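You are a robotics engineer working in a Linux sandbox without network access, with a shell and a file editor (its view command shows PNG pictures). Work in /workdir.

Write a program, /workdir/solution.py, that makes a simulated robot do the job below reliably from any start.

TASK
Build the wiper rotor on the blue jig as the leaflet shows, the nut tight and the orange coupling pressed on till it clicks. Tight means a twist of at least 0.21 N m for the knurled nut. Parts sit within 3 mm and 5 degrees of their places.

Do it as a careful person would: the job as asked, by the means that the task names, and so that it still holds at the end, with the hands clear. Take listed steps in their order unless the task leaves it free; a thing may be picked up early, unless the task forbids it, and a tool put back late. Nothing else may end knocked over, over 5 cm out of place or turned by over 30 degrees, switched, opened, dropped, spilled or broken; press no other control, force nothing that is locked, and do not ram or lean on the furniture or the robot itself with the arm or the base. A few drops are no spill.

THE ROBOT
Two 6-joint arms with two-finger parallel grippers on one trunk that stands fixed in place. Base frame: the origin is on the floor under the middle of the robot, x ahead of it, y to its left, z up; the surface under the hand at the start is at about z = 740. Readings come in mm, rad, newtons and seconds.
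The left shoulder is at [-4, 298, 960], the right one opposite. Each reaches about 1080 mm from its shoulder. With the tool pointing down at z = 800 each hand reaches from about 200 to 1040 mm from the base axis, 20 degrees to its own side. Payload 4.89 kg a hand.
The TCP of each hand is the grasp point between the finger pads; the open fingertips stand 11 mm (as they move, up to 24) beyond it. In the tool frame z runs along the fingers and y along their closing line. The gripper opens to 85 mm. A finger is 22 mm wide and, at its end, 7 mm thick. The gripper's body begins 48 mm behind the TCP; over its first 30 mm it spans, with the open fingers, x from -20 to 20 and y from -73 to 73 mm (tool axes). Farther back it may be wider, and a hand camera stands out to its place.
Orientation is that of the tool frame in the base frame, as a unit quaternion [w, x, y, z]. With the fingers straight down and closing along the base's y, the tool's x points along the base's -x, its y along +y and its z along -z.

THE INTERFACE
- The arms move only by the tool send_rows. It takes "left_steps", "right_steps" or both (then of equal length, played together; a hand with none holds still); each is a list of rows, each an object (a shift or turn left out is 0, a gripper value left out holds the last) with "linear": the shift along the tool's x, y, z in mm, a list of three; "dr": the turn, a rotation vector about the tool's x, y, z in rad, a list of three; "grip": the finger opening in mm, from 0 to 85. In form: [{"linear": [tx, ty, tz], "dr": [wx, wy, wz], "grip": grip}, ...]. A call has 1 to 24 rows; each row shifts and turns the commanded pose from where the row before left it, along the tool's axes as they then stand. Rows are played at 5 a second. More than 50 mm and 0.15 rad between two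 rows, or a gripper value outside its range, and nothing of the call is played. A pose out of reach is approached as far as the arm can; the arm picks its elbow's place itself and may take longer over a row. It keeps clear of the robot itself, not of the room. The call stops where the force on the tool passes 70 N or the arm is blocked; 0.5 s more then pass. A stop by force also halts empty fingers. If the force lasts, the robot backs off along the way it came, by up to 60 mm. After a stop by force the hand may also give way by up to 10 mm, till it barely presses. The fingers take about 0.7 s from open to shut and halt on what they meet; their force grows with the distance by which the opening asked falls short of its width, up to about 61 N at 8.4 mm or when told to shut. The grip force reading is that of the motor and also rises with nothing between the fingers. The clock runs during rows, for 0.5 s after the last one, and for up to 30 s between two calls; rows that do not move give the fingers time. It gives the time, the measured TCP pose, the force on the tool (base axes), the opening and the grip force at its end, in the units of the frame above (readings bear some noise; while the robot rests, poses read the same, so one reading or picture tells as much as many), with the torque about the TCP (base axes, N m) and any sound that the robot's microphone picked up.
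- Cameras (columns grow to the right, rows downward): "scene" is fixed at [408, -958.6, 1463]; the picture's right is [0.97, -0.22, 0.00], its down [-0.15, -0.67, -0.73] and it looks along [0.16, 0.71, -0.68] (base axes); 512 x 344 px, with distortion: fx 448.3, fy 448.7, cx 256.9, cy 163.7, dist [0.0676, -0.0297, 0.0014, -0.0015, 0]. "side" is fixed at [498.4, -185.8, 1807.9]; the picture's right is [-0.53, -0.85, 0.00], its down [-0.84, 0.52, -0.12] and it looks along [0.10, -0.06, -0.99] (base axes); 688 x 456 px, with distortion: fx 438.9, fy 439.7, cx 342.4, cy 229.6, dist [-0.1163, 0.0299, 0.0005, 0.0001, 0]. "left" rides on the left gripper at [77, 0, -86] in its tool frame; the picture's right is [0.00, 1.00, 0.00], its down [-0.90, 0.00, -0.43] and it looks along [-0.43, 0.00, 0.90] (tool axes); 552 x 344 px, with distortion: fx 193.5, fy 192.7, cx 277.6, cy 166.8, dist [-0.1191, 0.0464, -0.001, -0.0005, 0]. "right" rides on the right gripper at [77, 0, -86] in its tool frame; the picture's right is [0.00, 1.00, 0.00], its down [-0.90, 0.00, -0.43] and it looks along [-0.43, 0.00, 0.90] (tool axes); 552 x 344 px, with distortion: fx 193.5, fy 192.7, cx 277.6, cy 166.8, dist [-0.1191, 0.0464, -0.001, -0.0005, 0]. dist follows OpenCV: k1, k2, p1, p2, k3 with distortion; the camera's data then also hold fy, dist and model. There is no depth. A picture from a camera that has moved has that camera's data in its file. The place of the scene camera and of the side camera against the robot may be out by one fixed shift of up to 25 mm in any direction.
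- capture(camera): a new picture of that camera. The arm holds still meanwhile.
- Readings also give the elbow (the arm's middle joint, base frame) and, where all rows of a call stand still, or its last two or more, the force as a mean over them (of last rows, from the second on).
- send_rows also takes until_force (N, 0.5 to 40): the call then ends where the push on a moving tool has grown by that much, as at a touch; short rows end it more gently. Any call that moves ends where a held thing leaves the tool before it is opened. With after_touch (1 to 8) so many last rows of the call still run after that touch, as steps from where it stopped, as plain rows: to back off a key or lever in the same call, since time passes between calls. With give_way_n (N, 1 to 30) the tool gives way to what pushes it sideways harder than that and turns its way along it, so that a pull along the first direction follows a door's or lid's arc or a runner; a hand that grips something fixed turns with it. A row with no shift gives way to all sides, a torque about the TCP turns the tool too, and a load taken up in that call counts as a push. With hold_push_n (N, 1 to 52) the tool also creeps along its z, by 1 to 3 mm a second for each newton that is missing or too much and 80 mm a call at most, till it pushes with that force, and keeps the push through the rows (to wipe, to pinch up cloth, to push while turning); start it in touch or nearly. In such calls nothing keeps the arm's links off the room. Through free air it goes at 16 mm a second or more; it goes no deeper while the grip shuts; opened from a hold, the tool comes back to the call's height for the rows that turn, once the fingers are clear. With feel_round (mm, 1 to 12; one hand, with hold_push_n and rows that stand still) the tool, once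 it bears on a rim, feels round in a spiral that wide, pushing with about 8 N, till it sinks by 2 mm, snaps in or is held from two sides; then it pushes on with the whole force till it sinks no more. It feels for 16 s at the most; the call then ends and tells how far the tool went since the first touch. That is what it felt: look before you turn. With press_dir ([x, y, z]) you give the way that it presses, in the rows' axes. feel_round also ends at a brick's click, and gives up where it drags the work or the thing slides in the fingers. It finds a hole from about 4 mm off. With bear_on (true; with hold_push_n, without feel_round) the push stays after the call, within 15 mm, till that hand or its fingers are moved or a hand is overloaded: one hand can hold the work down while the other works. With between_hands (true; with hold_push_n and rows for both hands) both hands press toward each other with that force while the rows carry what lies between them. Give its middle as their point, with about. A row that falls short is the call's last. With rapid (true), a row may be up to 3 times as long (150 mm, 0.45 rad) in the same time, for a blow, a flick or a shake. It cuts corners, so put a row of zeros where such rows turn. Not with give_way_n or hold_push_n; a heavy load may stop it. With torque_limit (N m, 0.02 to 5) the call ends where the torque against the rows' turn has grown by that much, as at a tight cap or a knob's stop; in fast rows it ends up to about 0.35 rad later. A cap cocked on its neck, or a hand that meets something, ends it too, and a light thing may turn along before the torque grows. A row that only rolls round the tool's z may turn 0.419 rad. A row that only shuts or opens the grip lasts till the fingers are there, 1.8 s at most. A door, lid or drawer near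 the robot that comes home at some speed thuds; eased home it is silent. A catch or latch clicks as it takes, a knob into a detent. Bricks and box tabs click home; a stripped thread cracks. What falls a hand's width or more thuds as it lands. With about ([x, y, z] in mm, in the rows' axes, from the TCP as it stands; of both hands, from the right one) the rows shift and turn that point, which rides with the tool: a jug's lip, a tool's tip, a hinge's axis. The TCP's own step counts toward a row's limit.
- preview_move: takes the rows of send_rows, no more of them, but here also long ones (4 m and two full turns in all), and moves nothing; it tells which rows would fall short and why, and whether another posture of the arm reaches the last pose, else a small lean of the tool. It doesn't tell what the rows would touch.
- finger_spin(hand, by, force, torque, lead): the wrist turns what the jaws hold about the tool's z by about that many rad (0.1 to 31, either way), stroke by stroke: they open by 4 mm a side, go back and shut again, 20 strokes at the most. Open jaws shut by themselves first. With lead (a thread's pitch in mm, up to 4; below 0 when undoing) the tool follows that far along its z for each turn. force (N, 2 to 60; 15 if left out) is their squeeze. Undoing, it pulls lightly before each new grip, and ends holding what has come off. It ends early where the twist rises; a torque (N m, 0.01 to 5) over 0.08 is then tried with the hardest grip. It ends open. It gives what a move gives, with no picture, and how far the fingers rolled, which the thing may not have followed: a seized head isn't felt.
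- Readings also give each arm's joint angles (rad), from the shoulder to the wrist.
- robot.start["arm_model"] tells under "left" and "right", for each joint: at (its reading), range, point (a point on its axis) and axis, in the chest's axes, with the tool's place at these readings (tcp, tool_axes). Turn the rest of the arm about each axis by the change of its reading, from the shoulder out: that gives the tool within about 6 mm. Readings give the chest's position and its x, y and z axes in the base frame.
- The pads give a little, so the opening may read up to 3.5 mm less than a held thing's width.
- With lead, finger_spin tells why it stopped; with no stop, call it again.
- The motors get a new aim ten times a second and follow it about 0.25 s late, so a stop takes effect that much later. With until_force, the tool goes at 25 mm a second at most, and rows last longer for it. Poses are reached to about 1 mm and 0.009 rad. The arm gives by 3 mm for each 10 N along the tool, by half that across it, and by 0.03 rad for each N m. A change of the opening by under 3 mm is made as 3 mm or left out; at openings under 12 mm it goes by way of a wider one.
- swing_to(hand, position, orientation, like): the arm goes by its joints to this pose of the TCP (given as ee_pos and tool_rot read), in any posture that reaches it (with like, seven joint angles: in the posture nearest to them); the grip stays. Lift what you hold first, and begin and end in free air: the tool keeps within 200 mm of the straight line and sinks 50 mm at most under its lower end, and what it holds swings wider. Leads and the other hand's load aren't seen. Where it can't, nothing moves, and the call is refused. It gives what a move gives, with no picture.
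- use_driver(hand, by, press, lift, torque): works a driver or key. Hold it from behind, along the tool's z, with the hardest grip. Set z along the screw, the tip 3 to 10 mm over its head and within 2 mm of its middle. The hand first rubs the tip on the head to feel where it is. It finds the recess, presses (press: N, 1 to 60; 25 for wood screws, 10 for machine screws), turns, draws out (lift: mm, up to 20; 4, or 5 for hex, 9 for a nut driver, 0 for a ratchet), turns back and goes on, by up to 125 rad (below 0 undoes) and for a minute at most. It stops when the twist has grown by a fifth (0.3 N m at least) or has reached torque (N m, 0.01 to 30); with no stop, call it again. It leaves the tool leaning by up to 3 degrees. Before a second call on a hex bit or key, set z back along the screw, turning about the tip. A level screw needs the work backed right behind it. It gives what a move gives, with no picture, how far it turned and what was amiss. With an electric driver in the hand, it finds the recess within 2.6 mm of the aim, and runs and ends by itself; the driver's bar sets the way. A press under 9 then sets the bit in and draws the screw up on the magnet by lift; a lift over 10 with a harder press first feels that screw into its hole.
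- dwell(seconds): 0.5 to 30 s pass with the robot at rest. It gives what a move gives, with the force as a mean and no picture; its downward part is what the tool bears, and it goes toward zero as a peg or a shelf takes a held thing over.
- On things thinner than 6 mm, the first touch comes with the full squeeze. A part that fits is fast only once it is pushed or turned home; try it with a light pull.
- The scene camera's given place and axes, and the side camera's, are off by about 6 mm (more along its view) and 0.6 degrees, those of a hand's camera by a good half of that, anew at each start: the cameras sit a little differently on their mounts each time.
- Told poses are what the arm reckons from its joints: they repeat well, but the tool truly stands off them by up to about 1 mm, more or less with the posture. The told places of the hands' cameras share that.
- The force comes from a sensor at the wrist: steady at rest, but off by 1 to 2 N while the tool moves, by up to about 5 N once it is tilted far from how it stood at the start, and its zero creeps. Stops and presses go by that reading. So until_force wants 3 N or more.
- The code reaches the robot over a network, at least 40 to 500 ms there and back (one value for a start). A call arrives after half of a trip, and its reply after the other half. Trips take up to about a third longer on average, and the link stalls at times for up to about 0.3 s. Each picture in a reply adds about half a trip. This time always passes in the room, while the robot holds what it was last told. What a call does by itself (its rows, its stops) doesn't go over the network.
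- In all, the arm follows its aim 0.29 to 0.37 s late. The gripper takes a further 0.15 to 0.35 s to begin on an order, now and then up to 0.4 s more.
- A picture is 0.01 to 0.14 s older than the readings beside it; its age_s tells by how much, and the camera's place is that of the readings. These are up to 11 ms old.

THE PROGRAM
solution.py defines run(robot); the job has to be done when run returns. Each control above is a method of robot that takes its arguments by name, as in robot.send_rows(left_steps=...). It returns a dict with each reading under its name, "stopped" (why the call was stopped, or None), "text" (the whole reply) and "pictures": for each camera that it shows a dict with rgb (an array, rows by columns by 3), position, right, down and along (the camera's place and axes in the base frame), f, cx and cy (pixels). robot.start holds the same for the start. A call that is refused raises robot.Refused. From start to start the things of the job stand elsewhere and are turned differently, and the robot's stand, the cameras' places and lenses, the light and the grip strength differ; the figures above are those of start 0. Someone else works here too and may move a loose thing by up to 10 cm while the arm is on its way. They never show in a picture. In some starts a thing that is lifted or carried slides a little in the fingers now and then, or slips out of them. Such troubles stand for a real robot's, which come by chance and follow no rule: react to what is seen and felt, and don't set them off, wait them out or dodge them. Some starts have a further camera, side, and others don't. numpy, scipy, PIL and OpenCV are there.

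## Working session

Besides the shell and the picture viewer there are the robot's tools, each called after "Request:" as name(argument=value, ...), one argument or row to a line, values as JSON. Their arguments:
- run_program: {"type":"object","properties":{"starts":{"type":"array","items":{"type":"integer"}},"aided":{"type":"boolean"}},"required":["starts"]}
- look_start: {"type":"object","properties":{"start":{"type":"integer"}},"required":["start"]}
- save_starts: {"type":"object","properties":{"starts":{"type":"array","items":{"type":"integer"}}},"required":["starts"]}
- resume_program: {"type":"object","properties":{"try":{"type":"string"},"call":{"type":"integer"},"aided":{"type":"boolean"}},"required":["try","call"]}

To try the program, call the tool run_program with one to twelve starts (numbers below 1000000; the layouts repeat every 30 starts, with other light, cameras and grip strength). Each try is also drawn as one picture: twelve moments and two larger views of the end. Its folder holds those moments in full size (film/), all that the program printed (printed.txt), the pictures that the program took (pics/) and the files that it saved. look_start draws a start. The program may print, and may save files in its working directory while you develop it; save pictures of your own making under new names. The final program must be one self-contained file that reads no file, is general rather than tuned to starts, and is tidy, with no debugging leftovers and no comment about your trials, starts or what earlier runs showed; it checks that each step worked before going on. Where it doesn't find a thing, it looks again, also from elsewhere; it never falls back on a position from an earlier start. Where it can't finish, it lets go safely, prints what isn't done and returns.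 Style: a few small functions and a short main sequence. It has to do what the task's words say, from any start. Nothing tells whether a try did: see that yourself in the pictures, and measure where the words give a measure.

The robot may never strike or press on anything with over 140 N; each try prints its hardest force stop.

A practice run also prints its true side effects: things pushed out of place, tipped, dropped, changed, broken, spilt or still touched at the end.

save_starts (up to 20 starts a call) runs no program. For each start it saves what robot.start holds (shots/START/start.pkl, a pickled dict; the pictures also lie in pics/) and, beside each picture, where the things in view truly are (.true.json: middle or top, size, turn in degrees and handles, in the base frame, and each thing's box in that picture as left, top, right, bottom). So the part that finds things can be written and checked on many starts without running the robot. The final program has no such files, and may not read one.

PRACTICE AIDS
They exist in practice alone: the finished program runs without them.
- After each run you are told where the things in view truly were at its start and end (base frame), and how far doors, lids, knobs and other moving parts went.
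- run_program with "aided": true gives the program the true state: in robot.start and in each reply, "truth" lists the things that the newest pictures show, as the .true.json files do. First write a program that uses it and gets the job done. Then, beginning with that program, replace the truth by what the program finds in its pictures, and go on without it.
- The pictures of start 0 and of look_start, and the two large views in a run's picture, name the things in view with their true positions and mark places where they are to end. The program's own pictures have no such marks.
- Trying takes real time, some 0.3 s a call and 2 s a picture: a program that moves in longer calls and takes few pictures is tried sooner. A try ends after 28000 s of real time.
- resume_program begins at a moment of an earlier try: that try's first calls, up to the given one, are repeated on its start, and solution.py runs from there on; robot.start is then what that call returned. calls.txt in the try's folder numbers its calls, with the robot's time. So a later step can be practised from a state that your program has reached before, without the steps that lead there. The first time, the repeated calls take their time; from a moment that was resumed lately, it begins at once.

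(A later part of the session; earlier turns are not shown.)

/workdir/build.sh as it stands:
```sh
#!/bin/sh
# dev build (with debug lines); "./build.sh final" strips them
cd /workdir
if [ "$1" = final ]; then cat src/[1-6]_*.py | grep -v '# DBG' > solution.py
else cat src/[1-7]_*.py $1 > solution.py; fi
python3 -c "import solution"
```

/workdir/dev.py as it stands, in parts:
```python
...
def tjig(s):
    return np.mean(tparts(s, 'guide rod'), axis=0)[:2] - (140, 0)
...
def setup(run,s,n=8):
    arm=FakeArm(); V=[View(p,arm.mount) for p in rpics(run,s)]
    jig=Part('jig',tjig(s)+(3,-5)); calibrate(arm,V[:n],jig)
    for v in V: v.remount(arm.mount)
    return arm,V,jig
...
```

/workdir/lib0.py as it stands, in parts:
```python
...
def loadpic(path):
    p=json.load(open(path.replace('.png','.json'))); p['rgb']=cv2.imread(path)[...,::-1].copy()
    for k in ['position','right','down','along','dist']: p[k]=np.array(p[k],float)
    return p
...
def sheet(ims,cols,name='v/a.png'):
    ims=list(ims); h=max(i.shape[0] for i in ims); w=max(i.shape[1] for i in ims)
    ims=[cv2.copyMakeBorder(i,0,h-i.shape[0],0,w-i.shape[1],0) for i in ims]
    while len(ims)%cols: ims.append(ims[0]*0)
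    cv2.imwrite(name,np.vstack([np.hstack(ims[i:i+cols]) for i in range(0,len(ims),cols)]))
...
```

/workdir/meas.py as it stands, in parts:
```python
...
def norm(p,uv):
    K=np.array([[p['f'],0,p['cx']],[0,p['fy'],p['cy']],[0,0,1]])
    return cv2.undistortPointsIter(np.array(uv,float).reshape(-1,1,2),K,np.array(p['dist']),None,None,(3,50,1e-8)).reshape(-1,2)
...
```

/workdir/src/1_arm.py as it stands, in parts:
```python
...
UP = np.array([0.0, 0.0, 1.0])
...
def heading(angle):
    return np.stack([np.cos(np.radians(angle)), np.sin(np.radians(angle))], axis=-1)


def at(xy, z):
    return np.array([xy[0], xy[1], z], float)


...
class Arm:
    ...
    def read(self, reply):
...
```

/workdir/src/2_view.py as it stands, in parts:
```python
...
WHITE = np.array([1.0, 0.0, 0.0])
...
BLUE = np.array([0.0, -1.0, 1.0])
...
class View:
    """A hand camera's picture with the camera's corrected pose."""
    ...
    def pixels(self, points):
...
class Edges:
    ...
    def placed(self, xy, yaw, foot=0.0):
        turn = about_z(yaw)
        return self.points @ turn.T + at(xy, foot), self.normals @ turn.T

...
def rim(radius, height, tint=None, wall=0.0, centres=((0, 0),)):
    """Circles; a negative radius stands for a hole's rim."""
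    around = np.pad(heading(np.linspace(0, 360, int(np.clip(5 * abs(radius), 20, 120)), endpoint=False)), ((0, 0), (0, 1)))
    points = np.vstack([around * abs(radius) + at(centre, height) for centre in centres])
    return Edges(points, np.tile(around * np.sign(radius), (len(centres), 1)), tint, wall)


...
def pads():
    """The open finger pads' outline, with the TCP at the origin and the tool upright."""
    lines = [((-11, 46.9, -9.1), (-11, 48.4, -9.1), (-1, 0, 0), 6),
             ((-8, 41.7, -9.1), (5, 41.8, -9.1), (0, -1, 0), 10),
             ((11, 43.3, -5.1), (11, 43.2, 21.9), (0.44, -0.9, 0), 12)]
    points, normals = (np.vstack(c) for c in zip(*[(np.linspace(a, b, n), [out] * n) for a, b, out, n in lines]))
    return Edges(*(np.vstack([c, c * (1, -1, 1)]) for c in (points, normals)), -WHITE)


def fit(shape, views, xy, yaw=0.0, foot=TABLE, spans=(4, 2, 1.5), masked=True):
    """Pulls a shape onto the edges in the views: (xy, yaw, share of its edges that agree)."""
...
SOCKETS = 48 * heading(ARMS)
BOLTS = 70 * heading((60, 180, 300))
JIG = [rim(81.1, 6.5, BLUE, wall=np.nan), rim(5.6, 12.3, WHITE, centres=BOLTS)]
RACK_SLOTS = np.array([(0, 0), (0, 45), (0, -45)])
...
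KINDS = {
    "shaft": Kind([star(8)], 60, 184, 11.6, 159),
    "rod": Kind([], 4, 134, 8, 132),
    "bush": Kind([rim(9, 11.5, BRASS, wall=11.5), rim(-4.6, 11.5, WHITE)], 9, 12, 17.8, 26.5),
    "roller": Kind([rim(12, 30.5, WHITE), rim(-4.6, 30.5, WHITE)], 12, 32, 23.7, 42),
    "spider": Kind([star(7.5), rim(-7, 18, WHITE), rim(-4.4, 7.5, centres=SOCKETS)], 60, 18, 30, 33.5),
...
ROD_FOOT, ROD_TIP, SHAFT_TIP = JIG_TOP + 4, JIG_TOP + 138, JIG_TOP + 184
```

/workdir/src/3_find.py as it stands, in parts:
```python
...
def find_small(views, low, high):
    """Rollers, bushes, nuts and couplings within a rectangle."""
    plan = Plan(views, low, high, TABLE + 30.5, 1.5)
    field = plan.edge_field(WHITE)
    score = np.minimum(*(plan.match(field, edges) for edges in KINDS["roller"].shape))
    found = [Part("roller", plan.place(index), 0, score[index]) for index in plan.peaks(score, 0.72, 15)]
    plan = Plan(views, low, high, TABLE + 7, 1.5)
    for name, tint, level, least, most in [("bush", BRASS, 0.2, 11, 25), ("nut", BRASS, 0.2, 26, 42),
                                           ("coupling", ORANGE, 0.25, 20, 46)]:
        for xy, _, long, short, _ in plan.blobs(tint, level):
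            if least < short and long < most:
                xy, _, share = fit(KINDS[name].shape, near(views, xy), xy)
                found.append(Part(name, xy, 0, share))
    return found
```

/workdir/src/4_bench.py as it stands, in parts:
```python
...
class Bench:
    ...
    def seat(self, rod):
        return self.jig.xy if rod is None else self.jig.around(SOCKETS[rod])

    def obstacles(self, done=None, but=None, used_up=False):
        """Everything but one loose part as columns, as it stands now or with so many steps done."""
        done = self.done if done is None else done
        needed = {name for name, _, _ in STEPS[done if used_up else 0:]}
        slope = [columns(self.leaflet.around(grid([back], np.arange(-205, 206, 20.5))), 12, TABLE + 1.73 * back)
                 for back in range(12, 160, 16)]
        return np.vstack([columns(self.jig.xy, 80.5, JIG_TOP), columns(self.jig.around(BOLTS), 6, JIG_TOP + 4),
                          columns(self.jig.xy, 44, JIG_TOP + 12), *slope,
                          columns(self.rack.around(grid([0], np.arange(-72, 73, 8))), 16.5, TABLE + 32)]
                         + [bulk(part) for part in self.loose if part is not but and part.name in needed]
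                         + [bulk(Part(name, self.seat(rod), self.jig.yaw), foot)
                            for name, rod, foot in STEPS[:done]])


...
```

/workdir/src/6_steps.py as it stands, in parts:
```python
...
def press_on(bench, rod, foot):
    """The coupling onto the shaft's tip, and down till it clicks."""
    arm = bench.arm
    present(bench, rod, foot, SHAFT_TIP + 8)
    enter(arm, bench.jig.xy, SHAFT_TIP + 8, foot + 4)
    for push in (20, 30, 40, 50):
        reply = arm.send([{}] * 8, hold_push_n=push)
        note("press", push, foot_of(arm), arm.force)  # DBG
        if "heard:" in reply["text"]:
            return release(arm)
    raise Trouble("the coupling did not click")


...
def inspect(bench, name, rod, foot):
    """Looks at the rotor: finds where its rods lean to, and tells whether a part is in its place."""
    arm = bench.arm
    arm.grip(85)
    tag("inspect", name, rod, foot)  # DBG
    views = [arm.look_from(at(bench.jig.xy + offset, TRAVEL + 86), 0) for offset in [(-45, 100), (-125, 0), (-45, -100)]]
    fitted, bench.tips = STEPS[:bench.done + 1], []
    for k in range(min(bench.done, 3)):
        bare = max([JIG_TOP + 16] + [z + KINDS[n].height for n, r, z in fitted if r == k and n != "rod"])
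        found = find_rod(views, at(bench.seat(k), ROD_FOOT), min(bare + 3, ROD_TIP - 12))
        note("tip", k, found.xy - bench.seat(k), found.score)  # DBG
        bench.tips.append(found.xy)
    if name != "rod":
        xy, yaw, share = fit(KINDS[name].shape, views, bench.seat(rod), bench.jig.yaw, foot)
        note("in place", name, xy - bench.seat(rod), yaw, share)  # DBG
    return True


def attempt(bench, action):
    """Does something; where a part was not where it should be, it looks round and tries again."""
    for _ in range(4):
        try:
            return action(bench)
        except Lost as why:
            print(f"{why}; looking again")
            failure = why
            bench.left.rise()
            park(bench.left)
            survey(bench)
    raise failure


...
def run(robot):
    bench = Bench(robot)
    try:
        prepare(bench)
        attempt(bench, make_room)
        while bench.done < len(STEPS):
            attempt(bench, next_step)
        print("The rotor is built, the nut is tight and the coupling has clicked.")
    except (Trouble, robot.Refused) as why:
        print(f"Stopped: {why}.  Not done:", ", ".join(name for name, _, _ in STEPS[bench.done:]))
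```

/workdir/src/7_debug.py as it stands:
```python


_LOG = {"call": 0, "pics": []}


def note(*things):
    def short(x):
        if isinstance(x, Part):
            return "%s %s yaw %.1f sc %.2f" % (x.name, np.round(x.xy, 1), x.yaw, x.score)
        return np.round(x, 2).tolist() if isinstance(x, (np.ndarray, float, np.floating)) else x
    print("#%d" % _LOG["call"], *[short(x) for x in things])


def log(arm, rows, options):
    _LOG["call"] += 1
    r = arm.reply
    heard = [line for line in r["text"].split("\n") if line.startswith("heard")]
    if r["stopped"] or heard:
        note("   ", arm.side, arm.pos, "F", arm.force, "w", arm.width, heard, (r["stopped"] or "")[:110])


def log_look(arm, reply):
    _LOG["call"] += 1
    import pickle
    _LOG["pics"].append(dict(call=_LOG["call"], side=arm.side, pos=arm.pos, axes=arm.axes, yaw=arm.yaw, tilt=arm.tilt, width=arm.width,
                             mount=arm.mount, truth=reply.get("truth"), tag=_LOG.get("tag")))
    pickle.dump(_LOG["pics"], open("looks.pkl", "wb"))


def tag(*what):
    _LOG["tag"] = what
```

Request:
run_program(
  starts=[11],
  aided=true,
)

```text
start 11: the program ran to its end; ended at 1077 s after 609 calls; force stops 0; side effects: rotor coupling is still touched; picture: runs/015_start11/film.png
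truly, at the start (base frame, mm): rotor shaft middle [405.0, 12.0, 832.0], turned 66.0 degrees; guide rod middle [715.0, -255.0, 811.0], turned -90.0 degrees; thrust bush middle [702.0, -178.0, 746.0], turned -41.0 degrees; wiper roller middle [360.0, -311.0, 756.0], turned -67.0 degrees; wiper roller middle [615.0, -525.0, 756.0], turned 138.0 degrees; wiper roller middle [358.0, -408.0, 756.0], turned 66.0 degrees; guide rod middle [715.0, -300.0, 811.0], turned -90.0 degrees; thrust bush middle [504.0, -518.0, 746.0], turned 11.0 degrees; wiper roller middle [445.0, -263.0, 756.0], turned 23.0 degrees; wiper roller middle [446.0, -536.0, 756.0], turned 167.0 degrees; wiper roller middle [499.0, -577.0, 756.0], turned 154.0 degrees; guide rod middle [715.0, -345.0, 811.0], turned -90.0 degrees; thrust bush middle [629.0, -442.0, 746.0], turned 144.0 degrees; wiper roller middle [579.0, -646.0, 756.0], turned -22.0 degrees; wiper roller middle [572.0, -395.0, 756.0], turned -48.0 degrees; wiper roller middle [719.0, -464.0, 756.0], turned 119.0 degrees
truly, at the end (base frame, mm): rotor shaft middle [569.0, -289.0, 842.0], turned 29.0 degrees; guide rod middle [552.0, -258.0, 821.0], turned -113.0 degrees; thrust bush middle [552.0, -257.0, 772.0], turned 67.0 degrees; wiper roller middle [551.0, -341.0, 794.0], turned -158.0 degrees; wiper roller middle [551.0, -341.0, 826.0], turned 78.0 degrees; wiper roller middle [552.0, -257.0, 826.0], turned 170.0 degrees; guide rod middle [623.0, -300.0, 821.0], turned -90.0 degrees; thrust bush middle [551.0, -341.0, 772.0], turned -40.0 degrees; wiper roller middle [552.0, -258.0, 794.0], turned 104.0 degrees; wiper roller middle [623.0, -300.0, 858.0], turned -155.0 degrees; wiper roller middle [552.0, -258.0, 858.0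], turned 169.0 degrees; guide rod middle [551.0, -341.0, 821.0], turned -61.0 degrees; thrust bush middle [624.0, -300.0, 772.0], turned 159.0 degrees; wiper roller middle [551.0, -340.0, 858.0], turned 37.0 degrees; wiper roller middle [623.0, -300.0, 794.0], turned -44.0 degrees; wiper roller middle [624.0, -300.0, 826.0], turned 112.0 degrees
1     right [577.4, -299.5, 963.2] F [-0.4, 0.8, 0.7] w 25.6 [] stopped in row 2 (right hand): the force on the tool changed by as much as was asked; the commanded pose now l
#581 lowered [577.34, -299.38, 934.2] aim [576.99, -299.58] 921.0
#584     right [573.8, -299.8, 956.7] F [1.7, 1.1, -5.2] w 25.6 [] stopped in row 3 (right hand): the force on the tool changed by as much as was asked; the commanded pose now l
#584 lowered [573.97, -299.63, 927.7] aim [572.99, -299.58] 921.0
#587     right [574.5, -298.2, 962.4] F [-0.3, -0.2, -0.4] w 25.6 [] stopped in row 2 (right hand): the force on the tool changed by as much as was asked; the commanded pose now l
#587 lowered [574.62, -298.08, 933.4] aim [574.99, -297.58] 921.0
#590     right [575.1, -300.3, 956.5] F [-0.5, 2.3, -3.6] w 25.6 [] stopped in row 3 (right hand): the force on the tool changed by as much as was asked; the commanded pose now l
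#590 lowered [574.93, -300.18, 927.5] aim [574.99, -301.58] 921.0
#593     right [578.5, -299.7, 962.5] F [0.0, 0.2, 0.0] w 25.6 [] stopped in row 3 (right hand): the force on the tool changed by as much as was asked; the commanded pose now l
#593 lowered [578.5, -299.7, 933.5] aim [578.49, -299.58] 921.0
#596     right [571.5, -299.2, 963.1] F [0.4, 0.5, 1.2] w 25.6 [] stopped in row 2 (right hand): the force on the tool changed by as much as was asked; the commanded pose now l
#596 lowered [571.56, -299.2, 934.1] aim [571.49, -299.58] 921.0
#599     right [577.5, -297.4, 962.4] F [-0.5, 0.2, 1.0] w 25.6 [] stopped in row 3 (right hand): the force on the tool changed by as much as was asked; the commanded pose now l
#599 lowered [577.56, -297.4, 933.4] aim [577.46, -297.11] 921.0
#602     right [572.4, -301.1, 963.2] F [0.6, 0.2, 0.5] w 25.6 [] stopped in row 2 (right hand): the force on the tool changed by as much as was asked; the commanded pose now l
#602 lowered [572.46, -301.1, 934.2] aim [572.51, -302.06] 921.0
#605     right [572.9, -297.5, 963.0] F [-0.2, 0.1, 1.0] w 25.6 [] stopped in row 3 (right hand): the force on the tool changed by as much as was asked; the commanded pose now l
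#605 lowered [572.96, -297.5, 934.0] aim [572.51, -297.11] 921.0
#608     right [577.2, -301.2, 961.9] F [0.2, 0.6, -0.5] w 25.6 [] stopped in row 3 (right hand): the force on the tool changed by as much as was asked; the commanded pose now l
#608 lowered [577.26, -301.2, 932.9] aim [577.46, -302.06] 921.0
Stopped: the coupling does not go into its place.  Not done: coupling
```

```bash
cd /workdir && sed -e 's/stopped in row.*//' runs/015_start11/printed.txt | grep -v '^#[0-9]* *right' | cut -c1-150 | awk 'NR<=62 || /STEP 1[5-9]/{f=(NR>62)} NR<=62||f' | head -130
```

```text
#15 mount [1.15, -2.21, -2.03, -0.37, 0.62, 0.13] 0.32 [574.99, -299.58, -0.05]
#30 rods rod [ 715.8 -299.6] yaw 0.0 sc 0.68 rod [ 715.4 -254.8] yaw 0.0 sc 0.65 rod [ 715.6 -344.6] yaw 0.0 sc 0.69
#30 star [616.44, 45.5] 0.6600000262260437 0.18
#30 star [416.33, 6.19] 0.5799999833106995 0.64
#30 found roller [ 572.  -395.1] yaw 0.0 sc 0.97 roller [ 446.  -263.1] yaw 0.0 sc 0.96 rod [ 715.8 -299.6] yaw 0.0 sc 0.68 disc [ 594.5 -158.1] yaw 0
#30 jig [ 575.  -299.6] yaw -0.1 sc 0.00 rack [ 714.  -299.6] yaw 0.0 sc 0.00 leaflet [ 759.  -305.6] yaw 0.0 sc 0.93
#30 STEP 0 shaft None 46.6
#34 hover shaft [415.71, 6.33] [-0.62, 0.15] 0.72 yaw 37.5 tilt 0
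#37 gripped [415.2, 6.5, 898.4] [-0.51, 0.17, -0.6] 11.6 37.2 [-0.2, 0.1, 1.0]
#39 present shaft 1.67 99.0
#45 lowered [575.2, -298.62, 749.71] aim [574.99, -299.58] 748.0
#55 in place shaft [-0.2, 1.11] 0.04 0.47
#55 STEP 1 rod 0 89.0
#62 gripped [715.9, -299.4, 876.2] [0.11, 0.18, 0.2] 8.0 37.6 [0.2, 0.3, 0.5]
#64 present rod 0.0 21.0
#70 lowered [623.5, -299.96, 754.0] aim [622.99, -299.62] 752.0
#80 tip 0 [-2.0, -2.8] 0.59
#80 STEP 2 rod 1 123.9
#87 gripped [715.3, -254.9, 876.0] [-0.09, -0.12, 0.0] 8.0 38.3 [-0.1, 0.8, 1.0]
#89 present rod -22.5 11.15
#95 lowered [551.4, -257.78, 753.9] aim [551.02, -257.99] 752.0
#105 tip 0 [-1.6, 0.4] 0.59
#105 tip 1 [-0.2, 1.4] 0.71
#105 STEP 3 rod 2 158.9
#112 gripped [715.6, -344.2, 875.3] [0.01, 0.38, -0.7] 8.0 38.0 [0.2, 0.4, 0.7]
#114 present rod 22.5 11.21
#120 lowered [552.13, -340.59, 753.3] aim [550.95, -341.13] 752.0
#130 tip 0 [-2.0, -2.2] 0.64
#130 tip 1 [0.2, 1.2] 0.68
#130 tip 2 [10.0, 0.6] 0.7
#130 STEP 4 bush 0 195.7
#134 hover bush [626.74, -441.19] [-2.88, 1.35] 0.6 yaw -15.0 tilt 0
#137 gripped [626.6, -440.4, 767.1] [-0.14, 0.79, 0.6] 17.6 37.4 [-0.5, 0.7, 0.7]
#139 present bush -22.5 10.16
#145 lowered [620.86, -301.46, 873.8] aim [620.99, -301.82] 874.0
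#147 lowered [623.26, -299.56, 818.0] aim [622.99, -299.62] 818.5
#158 tip 0 [4.2, -2.0] 0.59
#158 tip 1 [0.4, 0.6] 0.68
#158 tip 2 [10.0, 1.4] 0.67
#158 in place bush [0.93, 0.28] -0.05 0.29
#158 STEP 5 bush 1 235.9
#162 hover bush [699.73, -176.8] [-2.83, -0.59] 0.54 yaw -30.0 tilt 0
#165 gripped [698.8, -176.7, 766.4] [-0.93, 0.1, -0.1] 17.6 37.9 [0.0, 0.1, 1.2]
#167 present bush 97.5 10.16
#173 lowered [551.58, -257.54, 873.6] aim [551.42, -257.39] 874.0
#175 lowered [550.79, -257.93, 818.6] aim [551.02, -257.99] 818.5
#186 tip 0 [5.8, -1.6] 0.63
#186 tip 1 [-1.4, 6.0] 0.72
#186 tip 2 [10.2, 1.0] 0.69
#186 in place bush [1.55, 0.85] -0.05 0.38
#186 STEP 6 bush 2 281.6
#190 hover bush [502.61, -516.9] [-2.15, 1.28] 0.54 yaw -30.0 tilt 0
#193 gripped [502.7, -517.2, 766.2] [0.09, -0.3, -0.3] 17.6 38.2 [0.0, 0.2, 0.6]
#195 present bush -97.5 10.21
#201 lowered [561.11, -339.94, 873.6] aim [561.15, -340.13] 874.0
#203 lowered [550.86, -341.42, 819.2] aim [550.95, -341.13] 818.5
#214 tip 0 [6.0, -2.8] 0.6
#214 tip 1 [-1.0, 6.4] 0.73
#214 tip 2 [0.8, -1.0] 0.69
#214 in place bush [1.97, -0.53] -0.05 0.45
#214 STEP 7 roller 0 326.3
#218 hover roller [571.56, -394.51] [-0.43, 0.58] 0.93 yaw -22.5 tilt 0
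#459 STEP 15 roller 2 702.1
#463 hover roller [578.08, -644.86] [0.09, 0.72] 0.88 yaw -37.5 tilt 0
#466 gripped [577.8, -645.4, 782.0] [-0.28, -0.54, 0.0] 23.2 37.9 [0.0, 1.2, -0.1]
#468 present roller 22.5 11.27
#474 lowered [550.62, -343.98, 874.2] aim [550.35, -344.33] 874.0
#476 lowered [551.12, -341.18, 842.2] aim [550.95, -341.13] 840.0
#487 tip 0 [-4.0, 6.2] 0.68
#487 tip 1 [1.0, -1.2] 0.71
#487 tip 2 [-7.2, 3.8] 0.68
#487 in place roller [-0.01, 1.11] -0.05 0.45
#487 STEP 16 spider None 742.7
#491 hover spider [615.45, 46.24] [-0.99, 0.51] 0.77 yaw 30.0 tilt 0
#494 gripped [615.3, 45.9, 773.5] [-0.15, -0.34, 0.0] 29.2 37.7 [-0.3, 1.0, 0.3]
#496 present spider -13.42 5.81
#502 lowered [575.37, -298.74, 875.9] aim [574.99, -299.58] 874.0
#512 tip 0 [0.6, 1.4] 0.69
#512 tip 1 [0.4, 0.4] 0.76
#512 tip 2 [1.8, 0.4] 0.7
#512 in place spider [0.53, 0.49] 0.59 0.63
#512 STEP 17 disc None 781.7
#516 hover disc [594.42, -156.99] [-0.06, 1.09] 0.87 yaw 15.0 tilt 0
#519 gripped [594.4, -157.0, 768.6] [-0.02, -0.01, -0.4] 27.2 38.0 [-0.9, 1.1, 0.5]
#521 present disc 0.0 13.0
#527 lowered [575.44, -299.33, 893.8] aim [574.99, -299.58] 892.0
#537 tip 0 [14.6, 9.8] 0.57
#537 tip 1 [-7.6, -0.2] 0.59
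#537 tip 2 [-7.6, 2.2] 0.56
#537 in place disc [0.21, 0.71] -0.05 0.48
#537 STEP 18 nut None 817.1
#541 hover nut [507.68, -431.17] [-1.84, -0.15] 0.59 yaw -22.5 tilt 0
#544 gripped [507.3, -431.5, 765.6] [-0.38, -0.33, -0.4] 31.2 38.5 [-0.2, 1.0, 0.5]
#546 present nut 0.0 17.0
#552 lowered [575.46, -299.35, 916.8] aim [574.99, -299.58] 915.0
#553 spin [575.9, -299.2, 938.5] 18.33 xes: [[1.0, 0.0, 0.0], [0.0, 1.0, 0.0], [0.0, 0.0, 1.0]]
fingers rolled: 18.326
strokes: 7
#554 spin [576.0, -299.3, 935.1] 15.71 xes: [[1.0, 0.0, 0.0], [0.0, 1.0, 0.0], [0.0, 0.0, 1.0]]
fingers rolled: 15.708
strokes: 6
#555 spin [575.9, -299.2, 934.1] 3.98 gers rolled: 3.979
strokes: 4
stopped: the twist at the wrist rose to the torque asked for
#563 tip 0 [12.0, 10.0] 0.58
#563 tip 1 [-8.4, 2.8] 0.55
#563 tip 2 [-10.6, -0.6] 0.54
#563 in place nut [0.07, 0.21] -0.05 0.49
#563 STEP 19 coupling None 1019.7
#567 hover coupling [681.64, -562.97] [-0.19, 0.18] 0.88 yaw -22.5 tilt 0
#570 gripped [681.5, -563.5, 769.0] [-0.14, -0.53, 0.0] 25.6 38.2 [-0.2, 0.6, -0.4]
#572 present coupling 0.0 32.0
#578 lowered [574.86, -299.47, 928.0] aim [574.99, -299.58] 921.0
#581 lowered [577.34, -299.38, 934.2] aim [576.99, -299.58] 921.0
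#584 lowered [573.97, -299.63, 927.7] aim [572.99, -299.58] 921.0
#587 lowered [574.62, -298.08, 933.4] aim [574.99, -297.58] 921.0
#590 lowered [574.93, -300.18, 927.5] aim [574.99, -301.58] 921.0
#593 lowered [578.5, -299.7, 933.5] aim [578.49, -299.58] 921.0
#596 lowered [571.56, -299.2, 934.1] aim [571.49, -299.58] 921.0
#599 lowered [577.56, -297.4, 933.4] aim [577.46, -297.11] 921.0
#602 lowered [572.46, -301.1, 934.2] aim [572.51, -302.06] 921.0
#605 lowered [572.96, -297.5, 934.0] aim [572.51, -297.11] 921.0
#608 lowered [577.26, -301.2, 932.9] aim [577.46, -302.06] 921.0
Stopped: the coupling does not go into its place.  Not done: coupling
```

```bash
cd /workdir && cat >> dev.py <<'EOF'
import pickle
def looks(run,s):
    d=f'/workdir/runs/{run:03d}_start{s}'; L=pickle.load(open(glob.glob(d+'/**/looks.pkl',recursive=True)[0],'rb'))
    fs=sorted(f for f in glob.glob(d+'/pics/*.png') if not f.split('/')[-1].startswith('000_'))
    fs.sort(key=lambda f:int(f.split('/')[-1].split('_')[0])); assert len(fs)==len(L),(len(fs),len(L))
    for l,f in zip(L,fs): l['file']=f
    return L
def lview(l): return View(loadpic(l['file']),l['mount'])
def crop(v,X,half=30,n=300,pts=None,gamma=.75):
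    X=np.asarray(X,float); u,w=v.pixels(X); h=half*v.picture['f']/((X-v.eye)@v.axes[:,2]); k=n/(2*h)
    M=np.array([[k,0,n/2-k*u],[0,k,n/2-k*w]],float)
    im=cv2.warpAffine(v.picture['rgb'][...,::-1].copy(),M,(n,n),flags=cv2.INTER_CUBIC); im=(255*(im/255.)**gamma).astype(np.uint8)
    for P,c in pts or []:
        for a,b in zip(*v.pixels(np.asarray(P,float))): cv2.circle(im,(int(round(k*(a-u)+n/2)),int(round(k*(b-w)+n/2))),1,c,-1)
    return im
def tnear(l,name,xy):
    T=[t for t in l['truth'] or [] if name in t['name']]
    return min(T,key=lambda t:np.linalg.norm(np.array(t['centre'][:len(xy)])-xy)) if T else None
EOF
cat > t11.py <<'EOF'
from dev import *
L=looks(15,11); ims=[]
for l in L:
    if l['tag'] and l['tag'][0]=='hover' and l['tag'][1] in ('bush','nut','coupling'):
        v=lview(l); n=l['tag'][1]; xy=l['tag'][2]; r=KINDS[n].radius
        ims.append(crop(v,at(xy,746),r+12,300,[(rim(r,12).placed(xy,0,740)[0],(0,0,255)),(rim(r,0).placed(xy,0,740)[0],(255,0,0))]))
for l in L:
    if l['tag'] and l['tag'][0]=='lifted' and l['tag'][1] in ('bush','nut','coupling'):
        v=lview(l); ims.append(crop(v,l['pos']-20*UP,35,300))
sheet(ims,5)
EOF
python3 t11.py
```

```text
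(no output)
```

View /workdir/v/a.png

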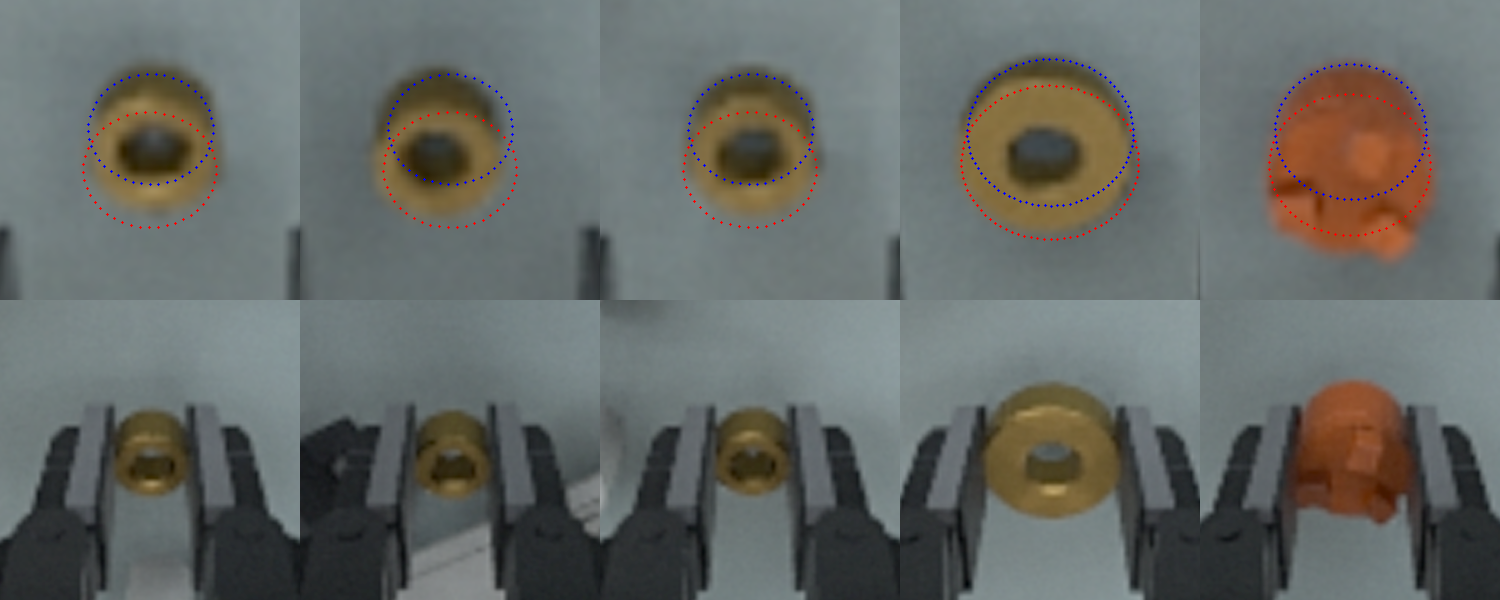

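```bash
cd /workdir && cat > t12.py <<'EOF'
from dev import *
L=looks(15,11); I=[l for l in L if l['tag'] and l['tag'][0]=='inspect']; J=np.array([575,-299.6])
print(I[12]['truth'][1])
for i in range(3,17):
    G=I[3*i:3*i+3]; out=[]
    for k in range(3):
        t=tnear(G[-1],'guide rod',at(J+SOCKETS[k],821)); out.append((np.round(2*(np.array(t['centre'][:2])-J-SOCKETS[k])).tolist(),t.get('tilt')))
    print(G[0]['call'],G[0]['tag'][1:],out)
ims=[]
for i in (4,10,15):
    for l in I[3*i:3*i+3]:
        ims.append(crop(lview(l),at(J,850),85,420))
sheet(ims,3)
EOF
python3 t12.py; grep ' tip ' runs/015_start11/printed.txt | awk '{printf "%s %s%s %s |", $1,$4,$5,$6} $3==2{print ""}' | head -16
```

```text
{'name': 'guide rod', 'centre': [551.0, -258.0, 821.0], 'size': [8.0, 8.0, 134.0], 'yaw': -112.0, 'tilt': 0, 'foot_top_z': [754.0, 888.0]}
126 ('rod', 2, 754.0) [([0.0, 1.0], 0), ([-0.0, 0.0], 0), ([10.0, 0.0], 5)]
154 ('bush', 0, 766.0) [([4.0, -1.0], 2), ([-0.0, 0.0], 0), ([10.0, 0.0], 5)]
182 ('bush', 1, 766.0) [([6.0, -3.0], 3), ([-0.0, 6.0], 2), ([10.0, 0.0], 5)]
210 ('bush', 2, 766.0) [([6.0, -3.0], 3), ([-0.0, 6.0], 2), ([2.0, 0.0], 0)]
238 ('roller', 0, 778.0) [([2.0, 1.0], 0), ([-0.0, 6.0], 3), ([2.0, 0.0], 0)]
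287 ('roller', 1, 778.0) [([0.0, 1.0], 0), ([-0.0, 0.0], 0), ([2.0, 0.0], 0)]
315 ('roller', 2, 778.0) [([0.0, 1.0], 0), ([-0.0, 0.0], 0), ([2.0, 0.0], 0)]
343 ('roller', 0, 810.0) [([2.0, -1.0], 1), ([-0.0, 0.0], 0), ([2.0, 0.0], 0)]
371 ('roller', 1, 810.0) [([2.0, -1.0], 1), ([-0.0, 2.0], 0), ([2.0, 0.0], 0)]
399 ('roller', 2, 810.0) [([2.0, -1.0], 1), ([-0.0, 2.0], 0), ([0.0, -4.0], 2)]
427 ('roller', 0, 842.0) [([2.0, 1.0], 0), ([-0.0, 2.0], 0), ([0.0, -4.0], 2)]
455 ('roller', 1, 842.0) [([2.0, 1.0], 0), ([2.0, 0.0], 0), ([0.0, -4.0], 2)]
483 ('roller', 2, 842.0) [([2.0, 1.0], 0), ([2.0, 0.0], 0), ([2.0, 0.0], 0)]
508 ('spider', None, 876.0) [([2.0, 1.0], 0), ([2.0, 0.0], 0), ([2.0, 0.0], 0)]
#80 [-2.0,-2.8] 0.59 |#105 [-1.6,0.4] 0.59 |#105 [-0.2,1.4] 0.71 |#130 [-2.0,-2.2] 0.64 |#130 [0.2,1.2] 0.68 |#130 [10.0,0.6] 0.7 |
#158 [4.2,-2.0] 0.59 |#158 [0.4,0.6] 0.68 |#158 [10.0,1.4] 0.67 |
#186 [5.8,-1.6] 0.63 |#186 [-1.4,6.0] 0.72 |#186 [10.2,1.0] 0.69 |
#214 [6.0,-2.8] 0.6 |#214 [-1.0,6.4] 0.73 |#214 [0.8,-1.0] 0.69 |
#242 [1.8,1.6] 0.61 |#242 [-1.8,6.2] 0.72 |#242 [0.6,-0.2] 0.73 |
#291 [2.4,1.2] 0.67 |#291 [0.6,0.6] 0.7 |#291 [1.0,0.0] 0.7 |
#319 [2.0,1.0] 0.64 |#319 [1.0,-1.8] 0.66 |#319 [0.6,0.2] 0.67 |
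#347 [3.0,-0.8] 0.63 |#347 [0.4,0.6] 0.68 |#347 [0.6,-0.4] 0.68 |
#375 [2.8,-0.4] 0.62 |#375 [0.0,-0.8] 0.64 |#375 [0.8,0.4] 0.66 |
#403 [3.0,-0.8] 0.64 |#403 [-0.2,1.8] 0.67 |#403 [-0.6,-2.2] 0.67 |
#431 [8.6,-2.2] 0.68 |#431 [0.0,-0.4] 0.62 |#431 [-1.8,9.2] 0.64 |
#459 [8.4,-3.4] 0.7 |#459 [1.0,-1.0] 0.71 |#459 [-0.6,-3.2] 0.67 |
#487 [-4.0,6.2] 0.68 |#487 [1.0,-1.2] 0.71 |#487 [-7.2,3.8] 0.68 |
#512 [0.6,1.4] 0.69 |#512 [0.4,0.4] 0.76 |#512 [1.8,0.4] 0.7 |
#537 [14.6,9.8] 0.57 |#537 [-7.6,-0.2] 0.59 |#537 [-7.6,2.2] 0.56 |
#563 [12.0,10.0] 0.58 |#563 [-8.4,2.8] 0.55 |#563 [-10.6,-0.6] 0.54 |
```

View /workdir/v/a.png

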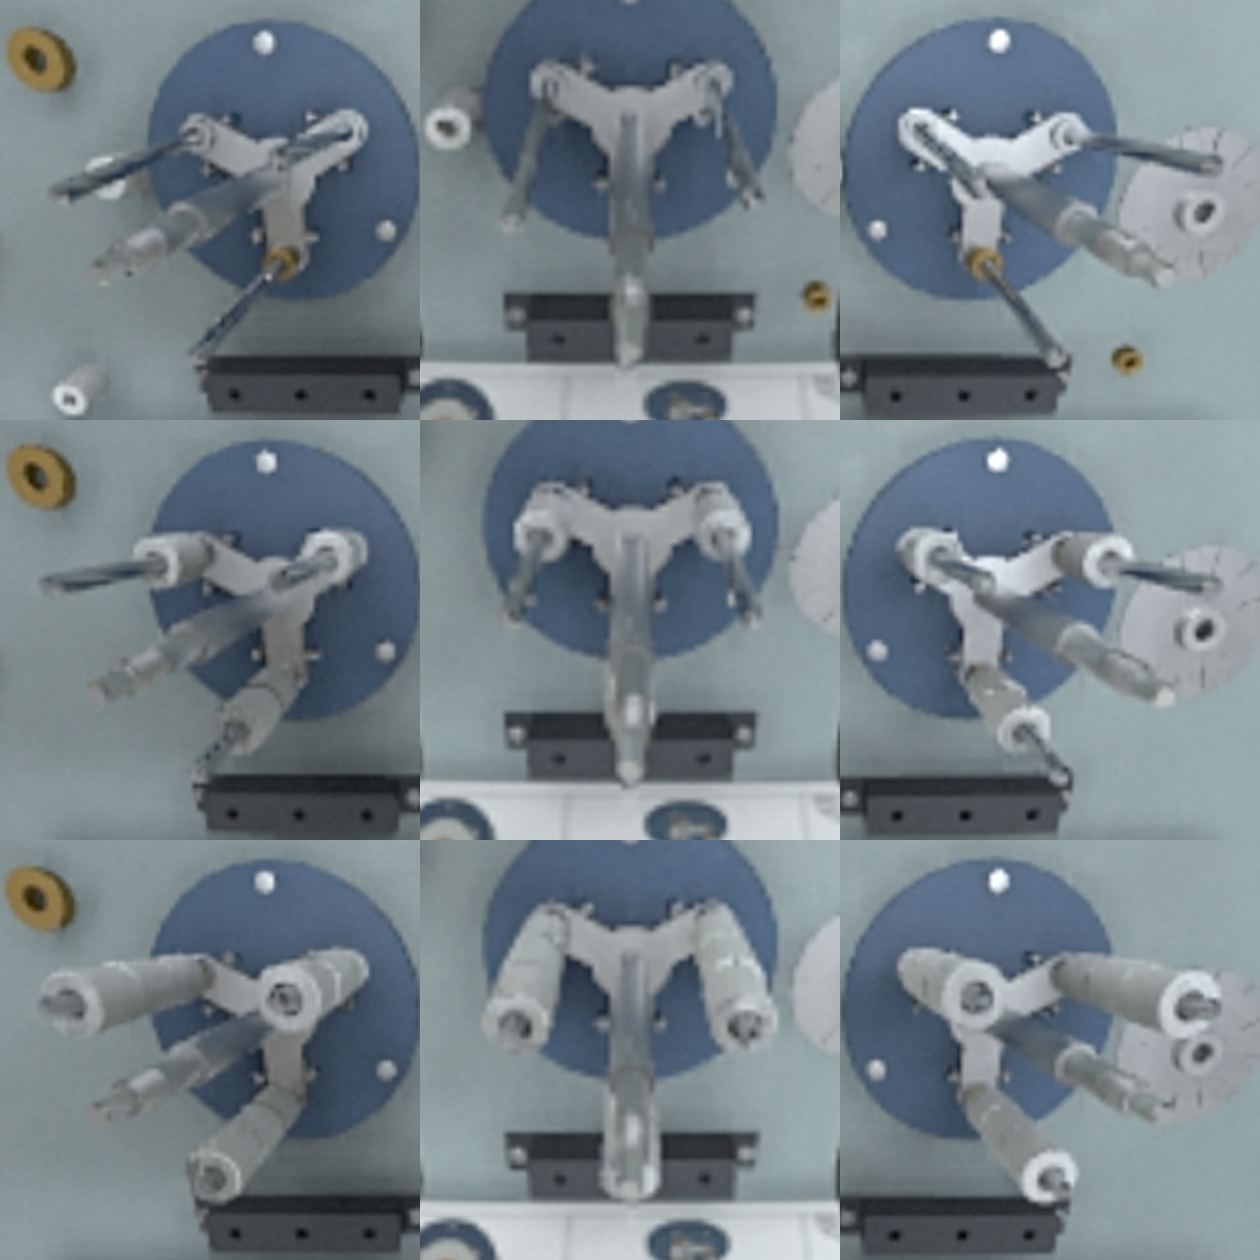

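```bash
cd /workdir && python3 - <<'EOF'
s=open('/workdir/src/2_view.py').read()
a=s.index('    lines = [((-11, 46.9'); b=s.index('    points, normals = (np.vstack(c) for c in zip(*[(np.linspace')
s=s[:a]+'''    lines = [((-11.1, 47.5, -9.2), (-11.1, 49, -9.2), (-1, 0, 0), 6),
             ((-8.1, 42.2, -9.2), (5, 42.3, -9.2), (0, -1, 0), 10),
             ((11.1, 43.8, -5.2), (11.1, 43.7, 22.2), (0.44, -0.9, 0), 12)]
'''+s[b:]
s=s.replace("rim(81.1, 6.5, BLUE, wall=np.nan), rim(5.6, 12.3, WHITE","rim(81.1, 8, BLUE, wall=np.nan), rim(5.6, 13.8, WHITE")
s=s.replace("rim(12, 30.5, WHITE), rim(-4.6, 30.5, WHITE)","rim(12, 32, WHITE), rim(-4.6, 32, WHITE)")
open('/workdir/src/2_view.py','w').write(s)
s=open('/workdir/src/3_find.py').read()
s=s.replace("TABLE + 30.5","TABLE + 32")
open('/workdir/src/3_find.py','w').write(s)
s=open('/workdir/src/6_steps.py').read()
s=s.replace("SHAFT_TIP + 8, foot + 4)","SHAFT_TIP + 8, foot + 8.5)")
s=s.replace('''for offset in [(-45, 100), (-125, 0), (-45, -100)]]''','''for offset in 85 * heading((90, 150, 210, 270))]''')
s=s.replace('''        note("tip", k, found.xy - bench.seat(k), found.score)  # DBG
''','''        if bare > ROD_TIP - 20:
            top, _, found.score = fit(KINDS["roller"].shape[:1], views, bench.seat(k), 0, bare - 32, (7, 4, 2))
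            found.xy = bench.seat(k) + (top - bench.seat(k)) * (ROD_TIP - ROD_FOOT) / (bare - ROD_FOOT)
        note("tip", k, found.xy - bench.seat(k), found.score)  # DBG
''')
s=s.replace('''        print(f"Stopped: {why}.''','''        note("STOPPED", str(why))  # DBG
        print(f"Stopped: {why}.''')
s=s.replace('''            print(f"{why}; looking again")
''','''            print(f"{why}; looking again")
            note("LOST", str(why))  # DBG
''')
open('/workdir/src/6_steps.py','w').write(s)
s=open('/workdir/src/7_debug.py').read()
s=s.replace('''    print("#%d" % _LOG["call"], *[short(x) for x in things])''','''    with open("log.txt", "a") as f:
        print("#%d" % _LOG["call"], *[short(x) for x in things], file=f)''')
s=s.replace('''(r["stopped"] or "")[:110])''','''(r["stopped"] or "").replace("the force on the tool changed by as much as was asked", "TOUCH").split("; the commanded")[0][:150])''')
s=s.replace('''    if r["stopped"] or heard:
''','''    if arm.held and abs(arm.width - _LOG.get("w", 0)) > 0.5 and _LOG.get("held"):
        note("    width changed", _LOG["w"], arm.width)
    _LOG["w"], _LOG["held"] = arm.width, arm.held
    if r["stopped"] or heard:
''')
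open('/workdir/src/7_debug.py','w').write(s)
EOF
./build.sh; python3 t8.py 2>&1 | head -0; cat > t8.py <<'EOF'
from dev import *
for s in (0,1,6,11):
    arm,V,jig=setup(14,s); print(s,arm.mount,jig.xy-tjig(s))
EOF
python3 t8.py; rm -f log.txt
```

```text
0 [ 2.98 -2.13 -5.96 -0.37  0.24  0.14] [-0.5   0.56]
1 [ 3.87 -1.18  0.58 -0.85  0.32  0.09] [-0.77  0.81]
6 [-4.71  1.68  2.86 -0.07  0.37 -0.26] [0.78 1.07]
11 [ 1.04 -2.28 -3.67 -0.5   0.66  0.02] [0.   0.42]
```

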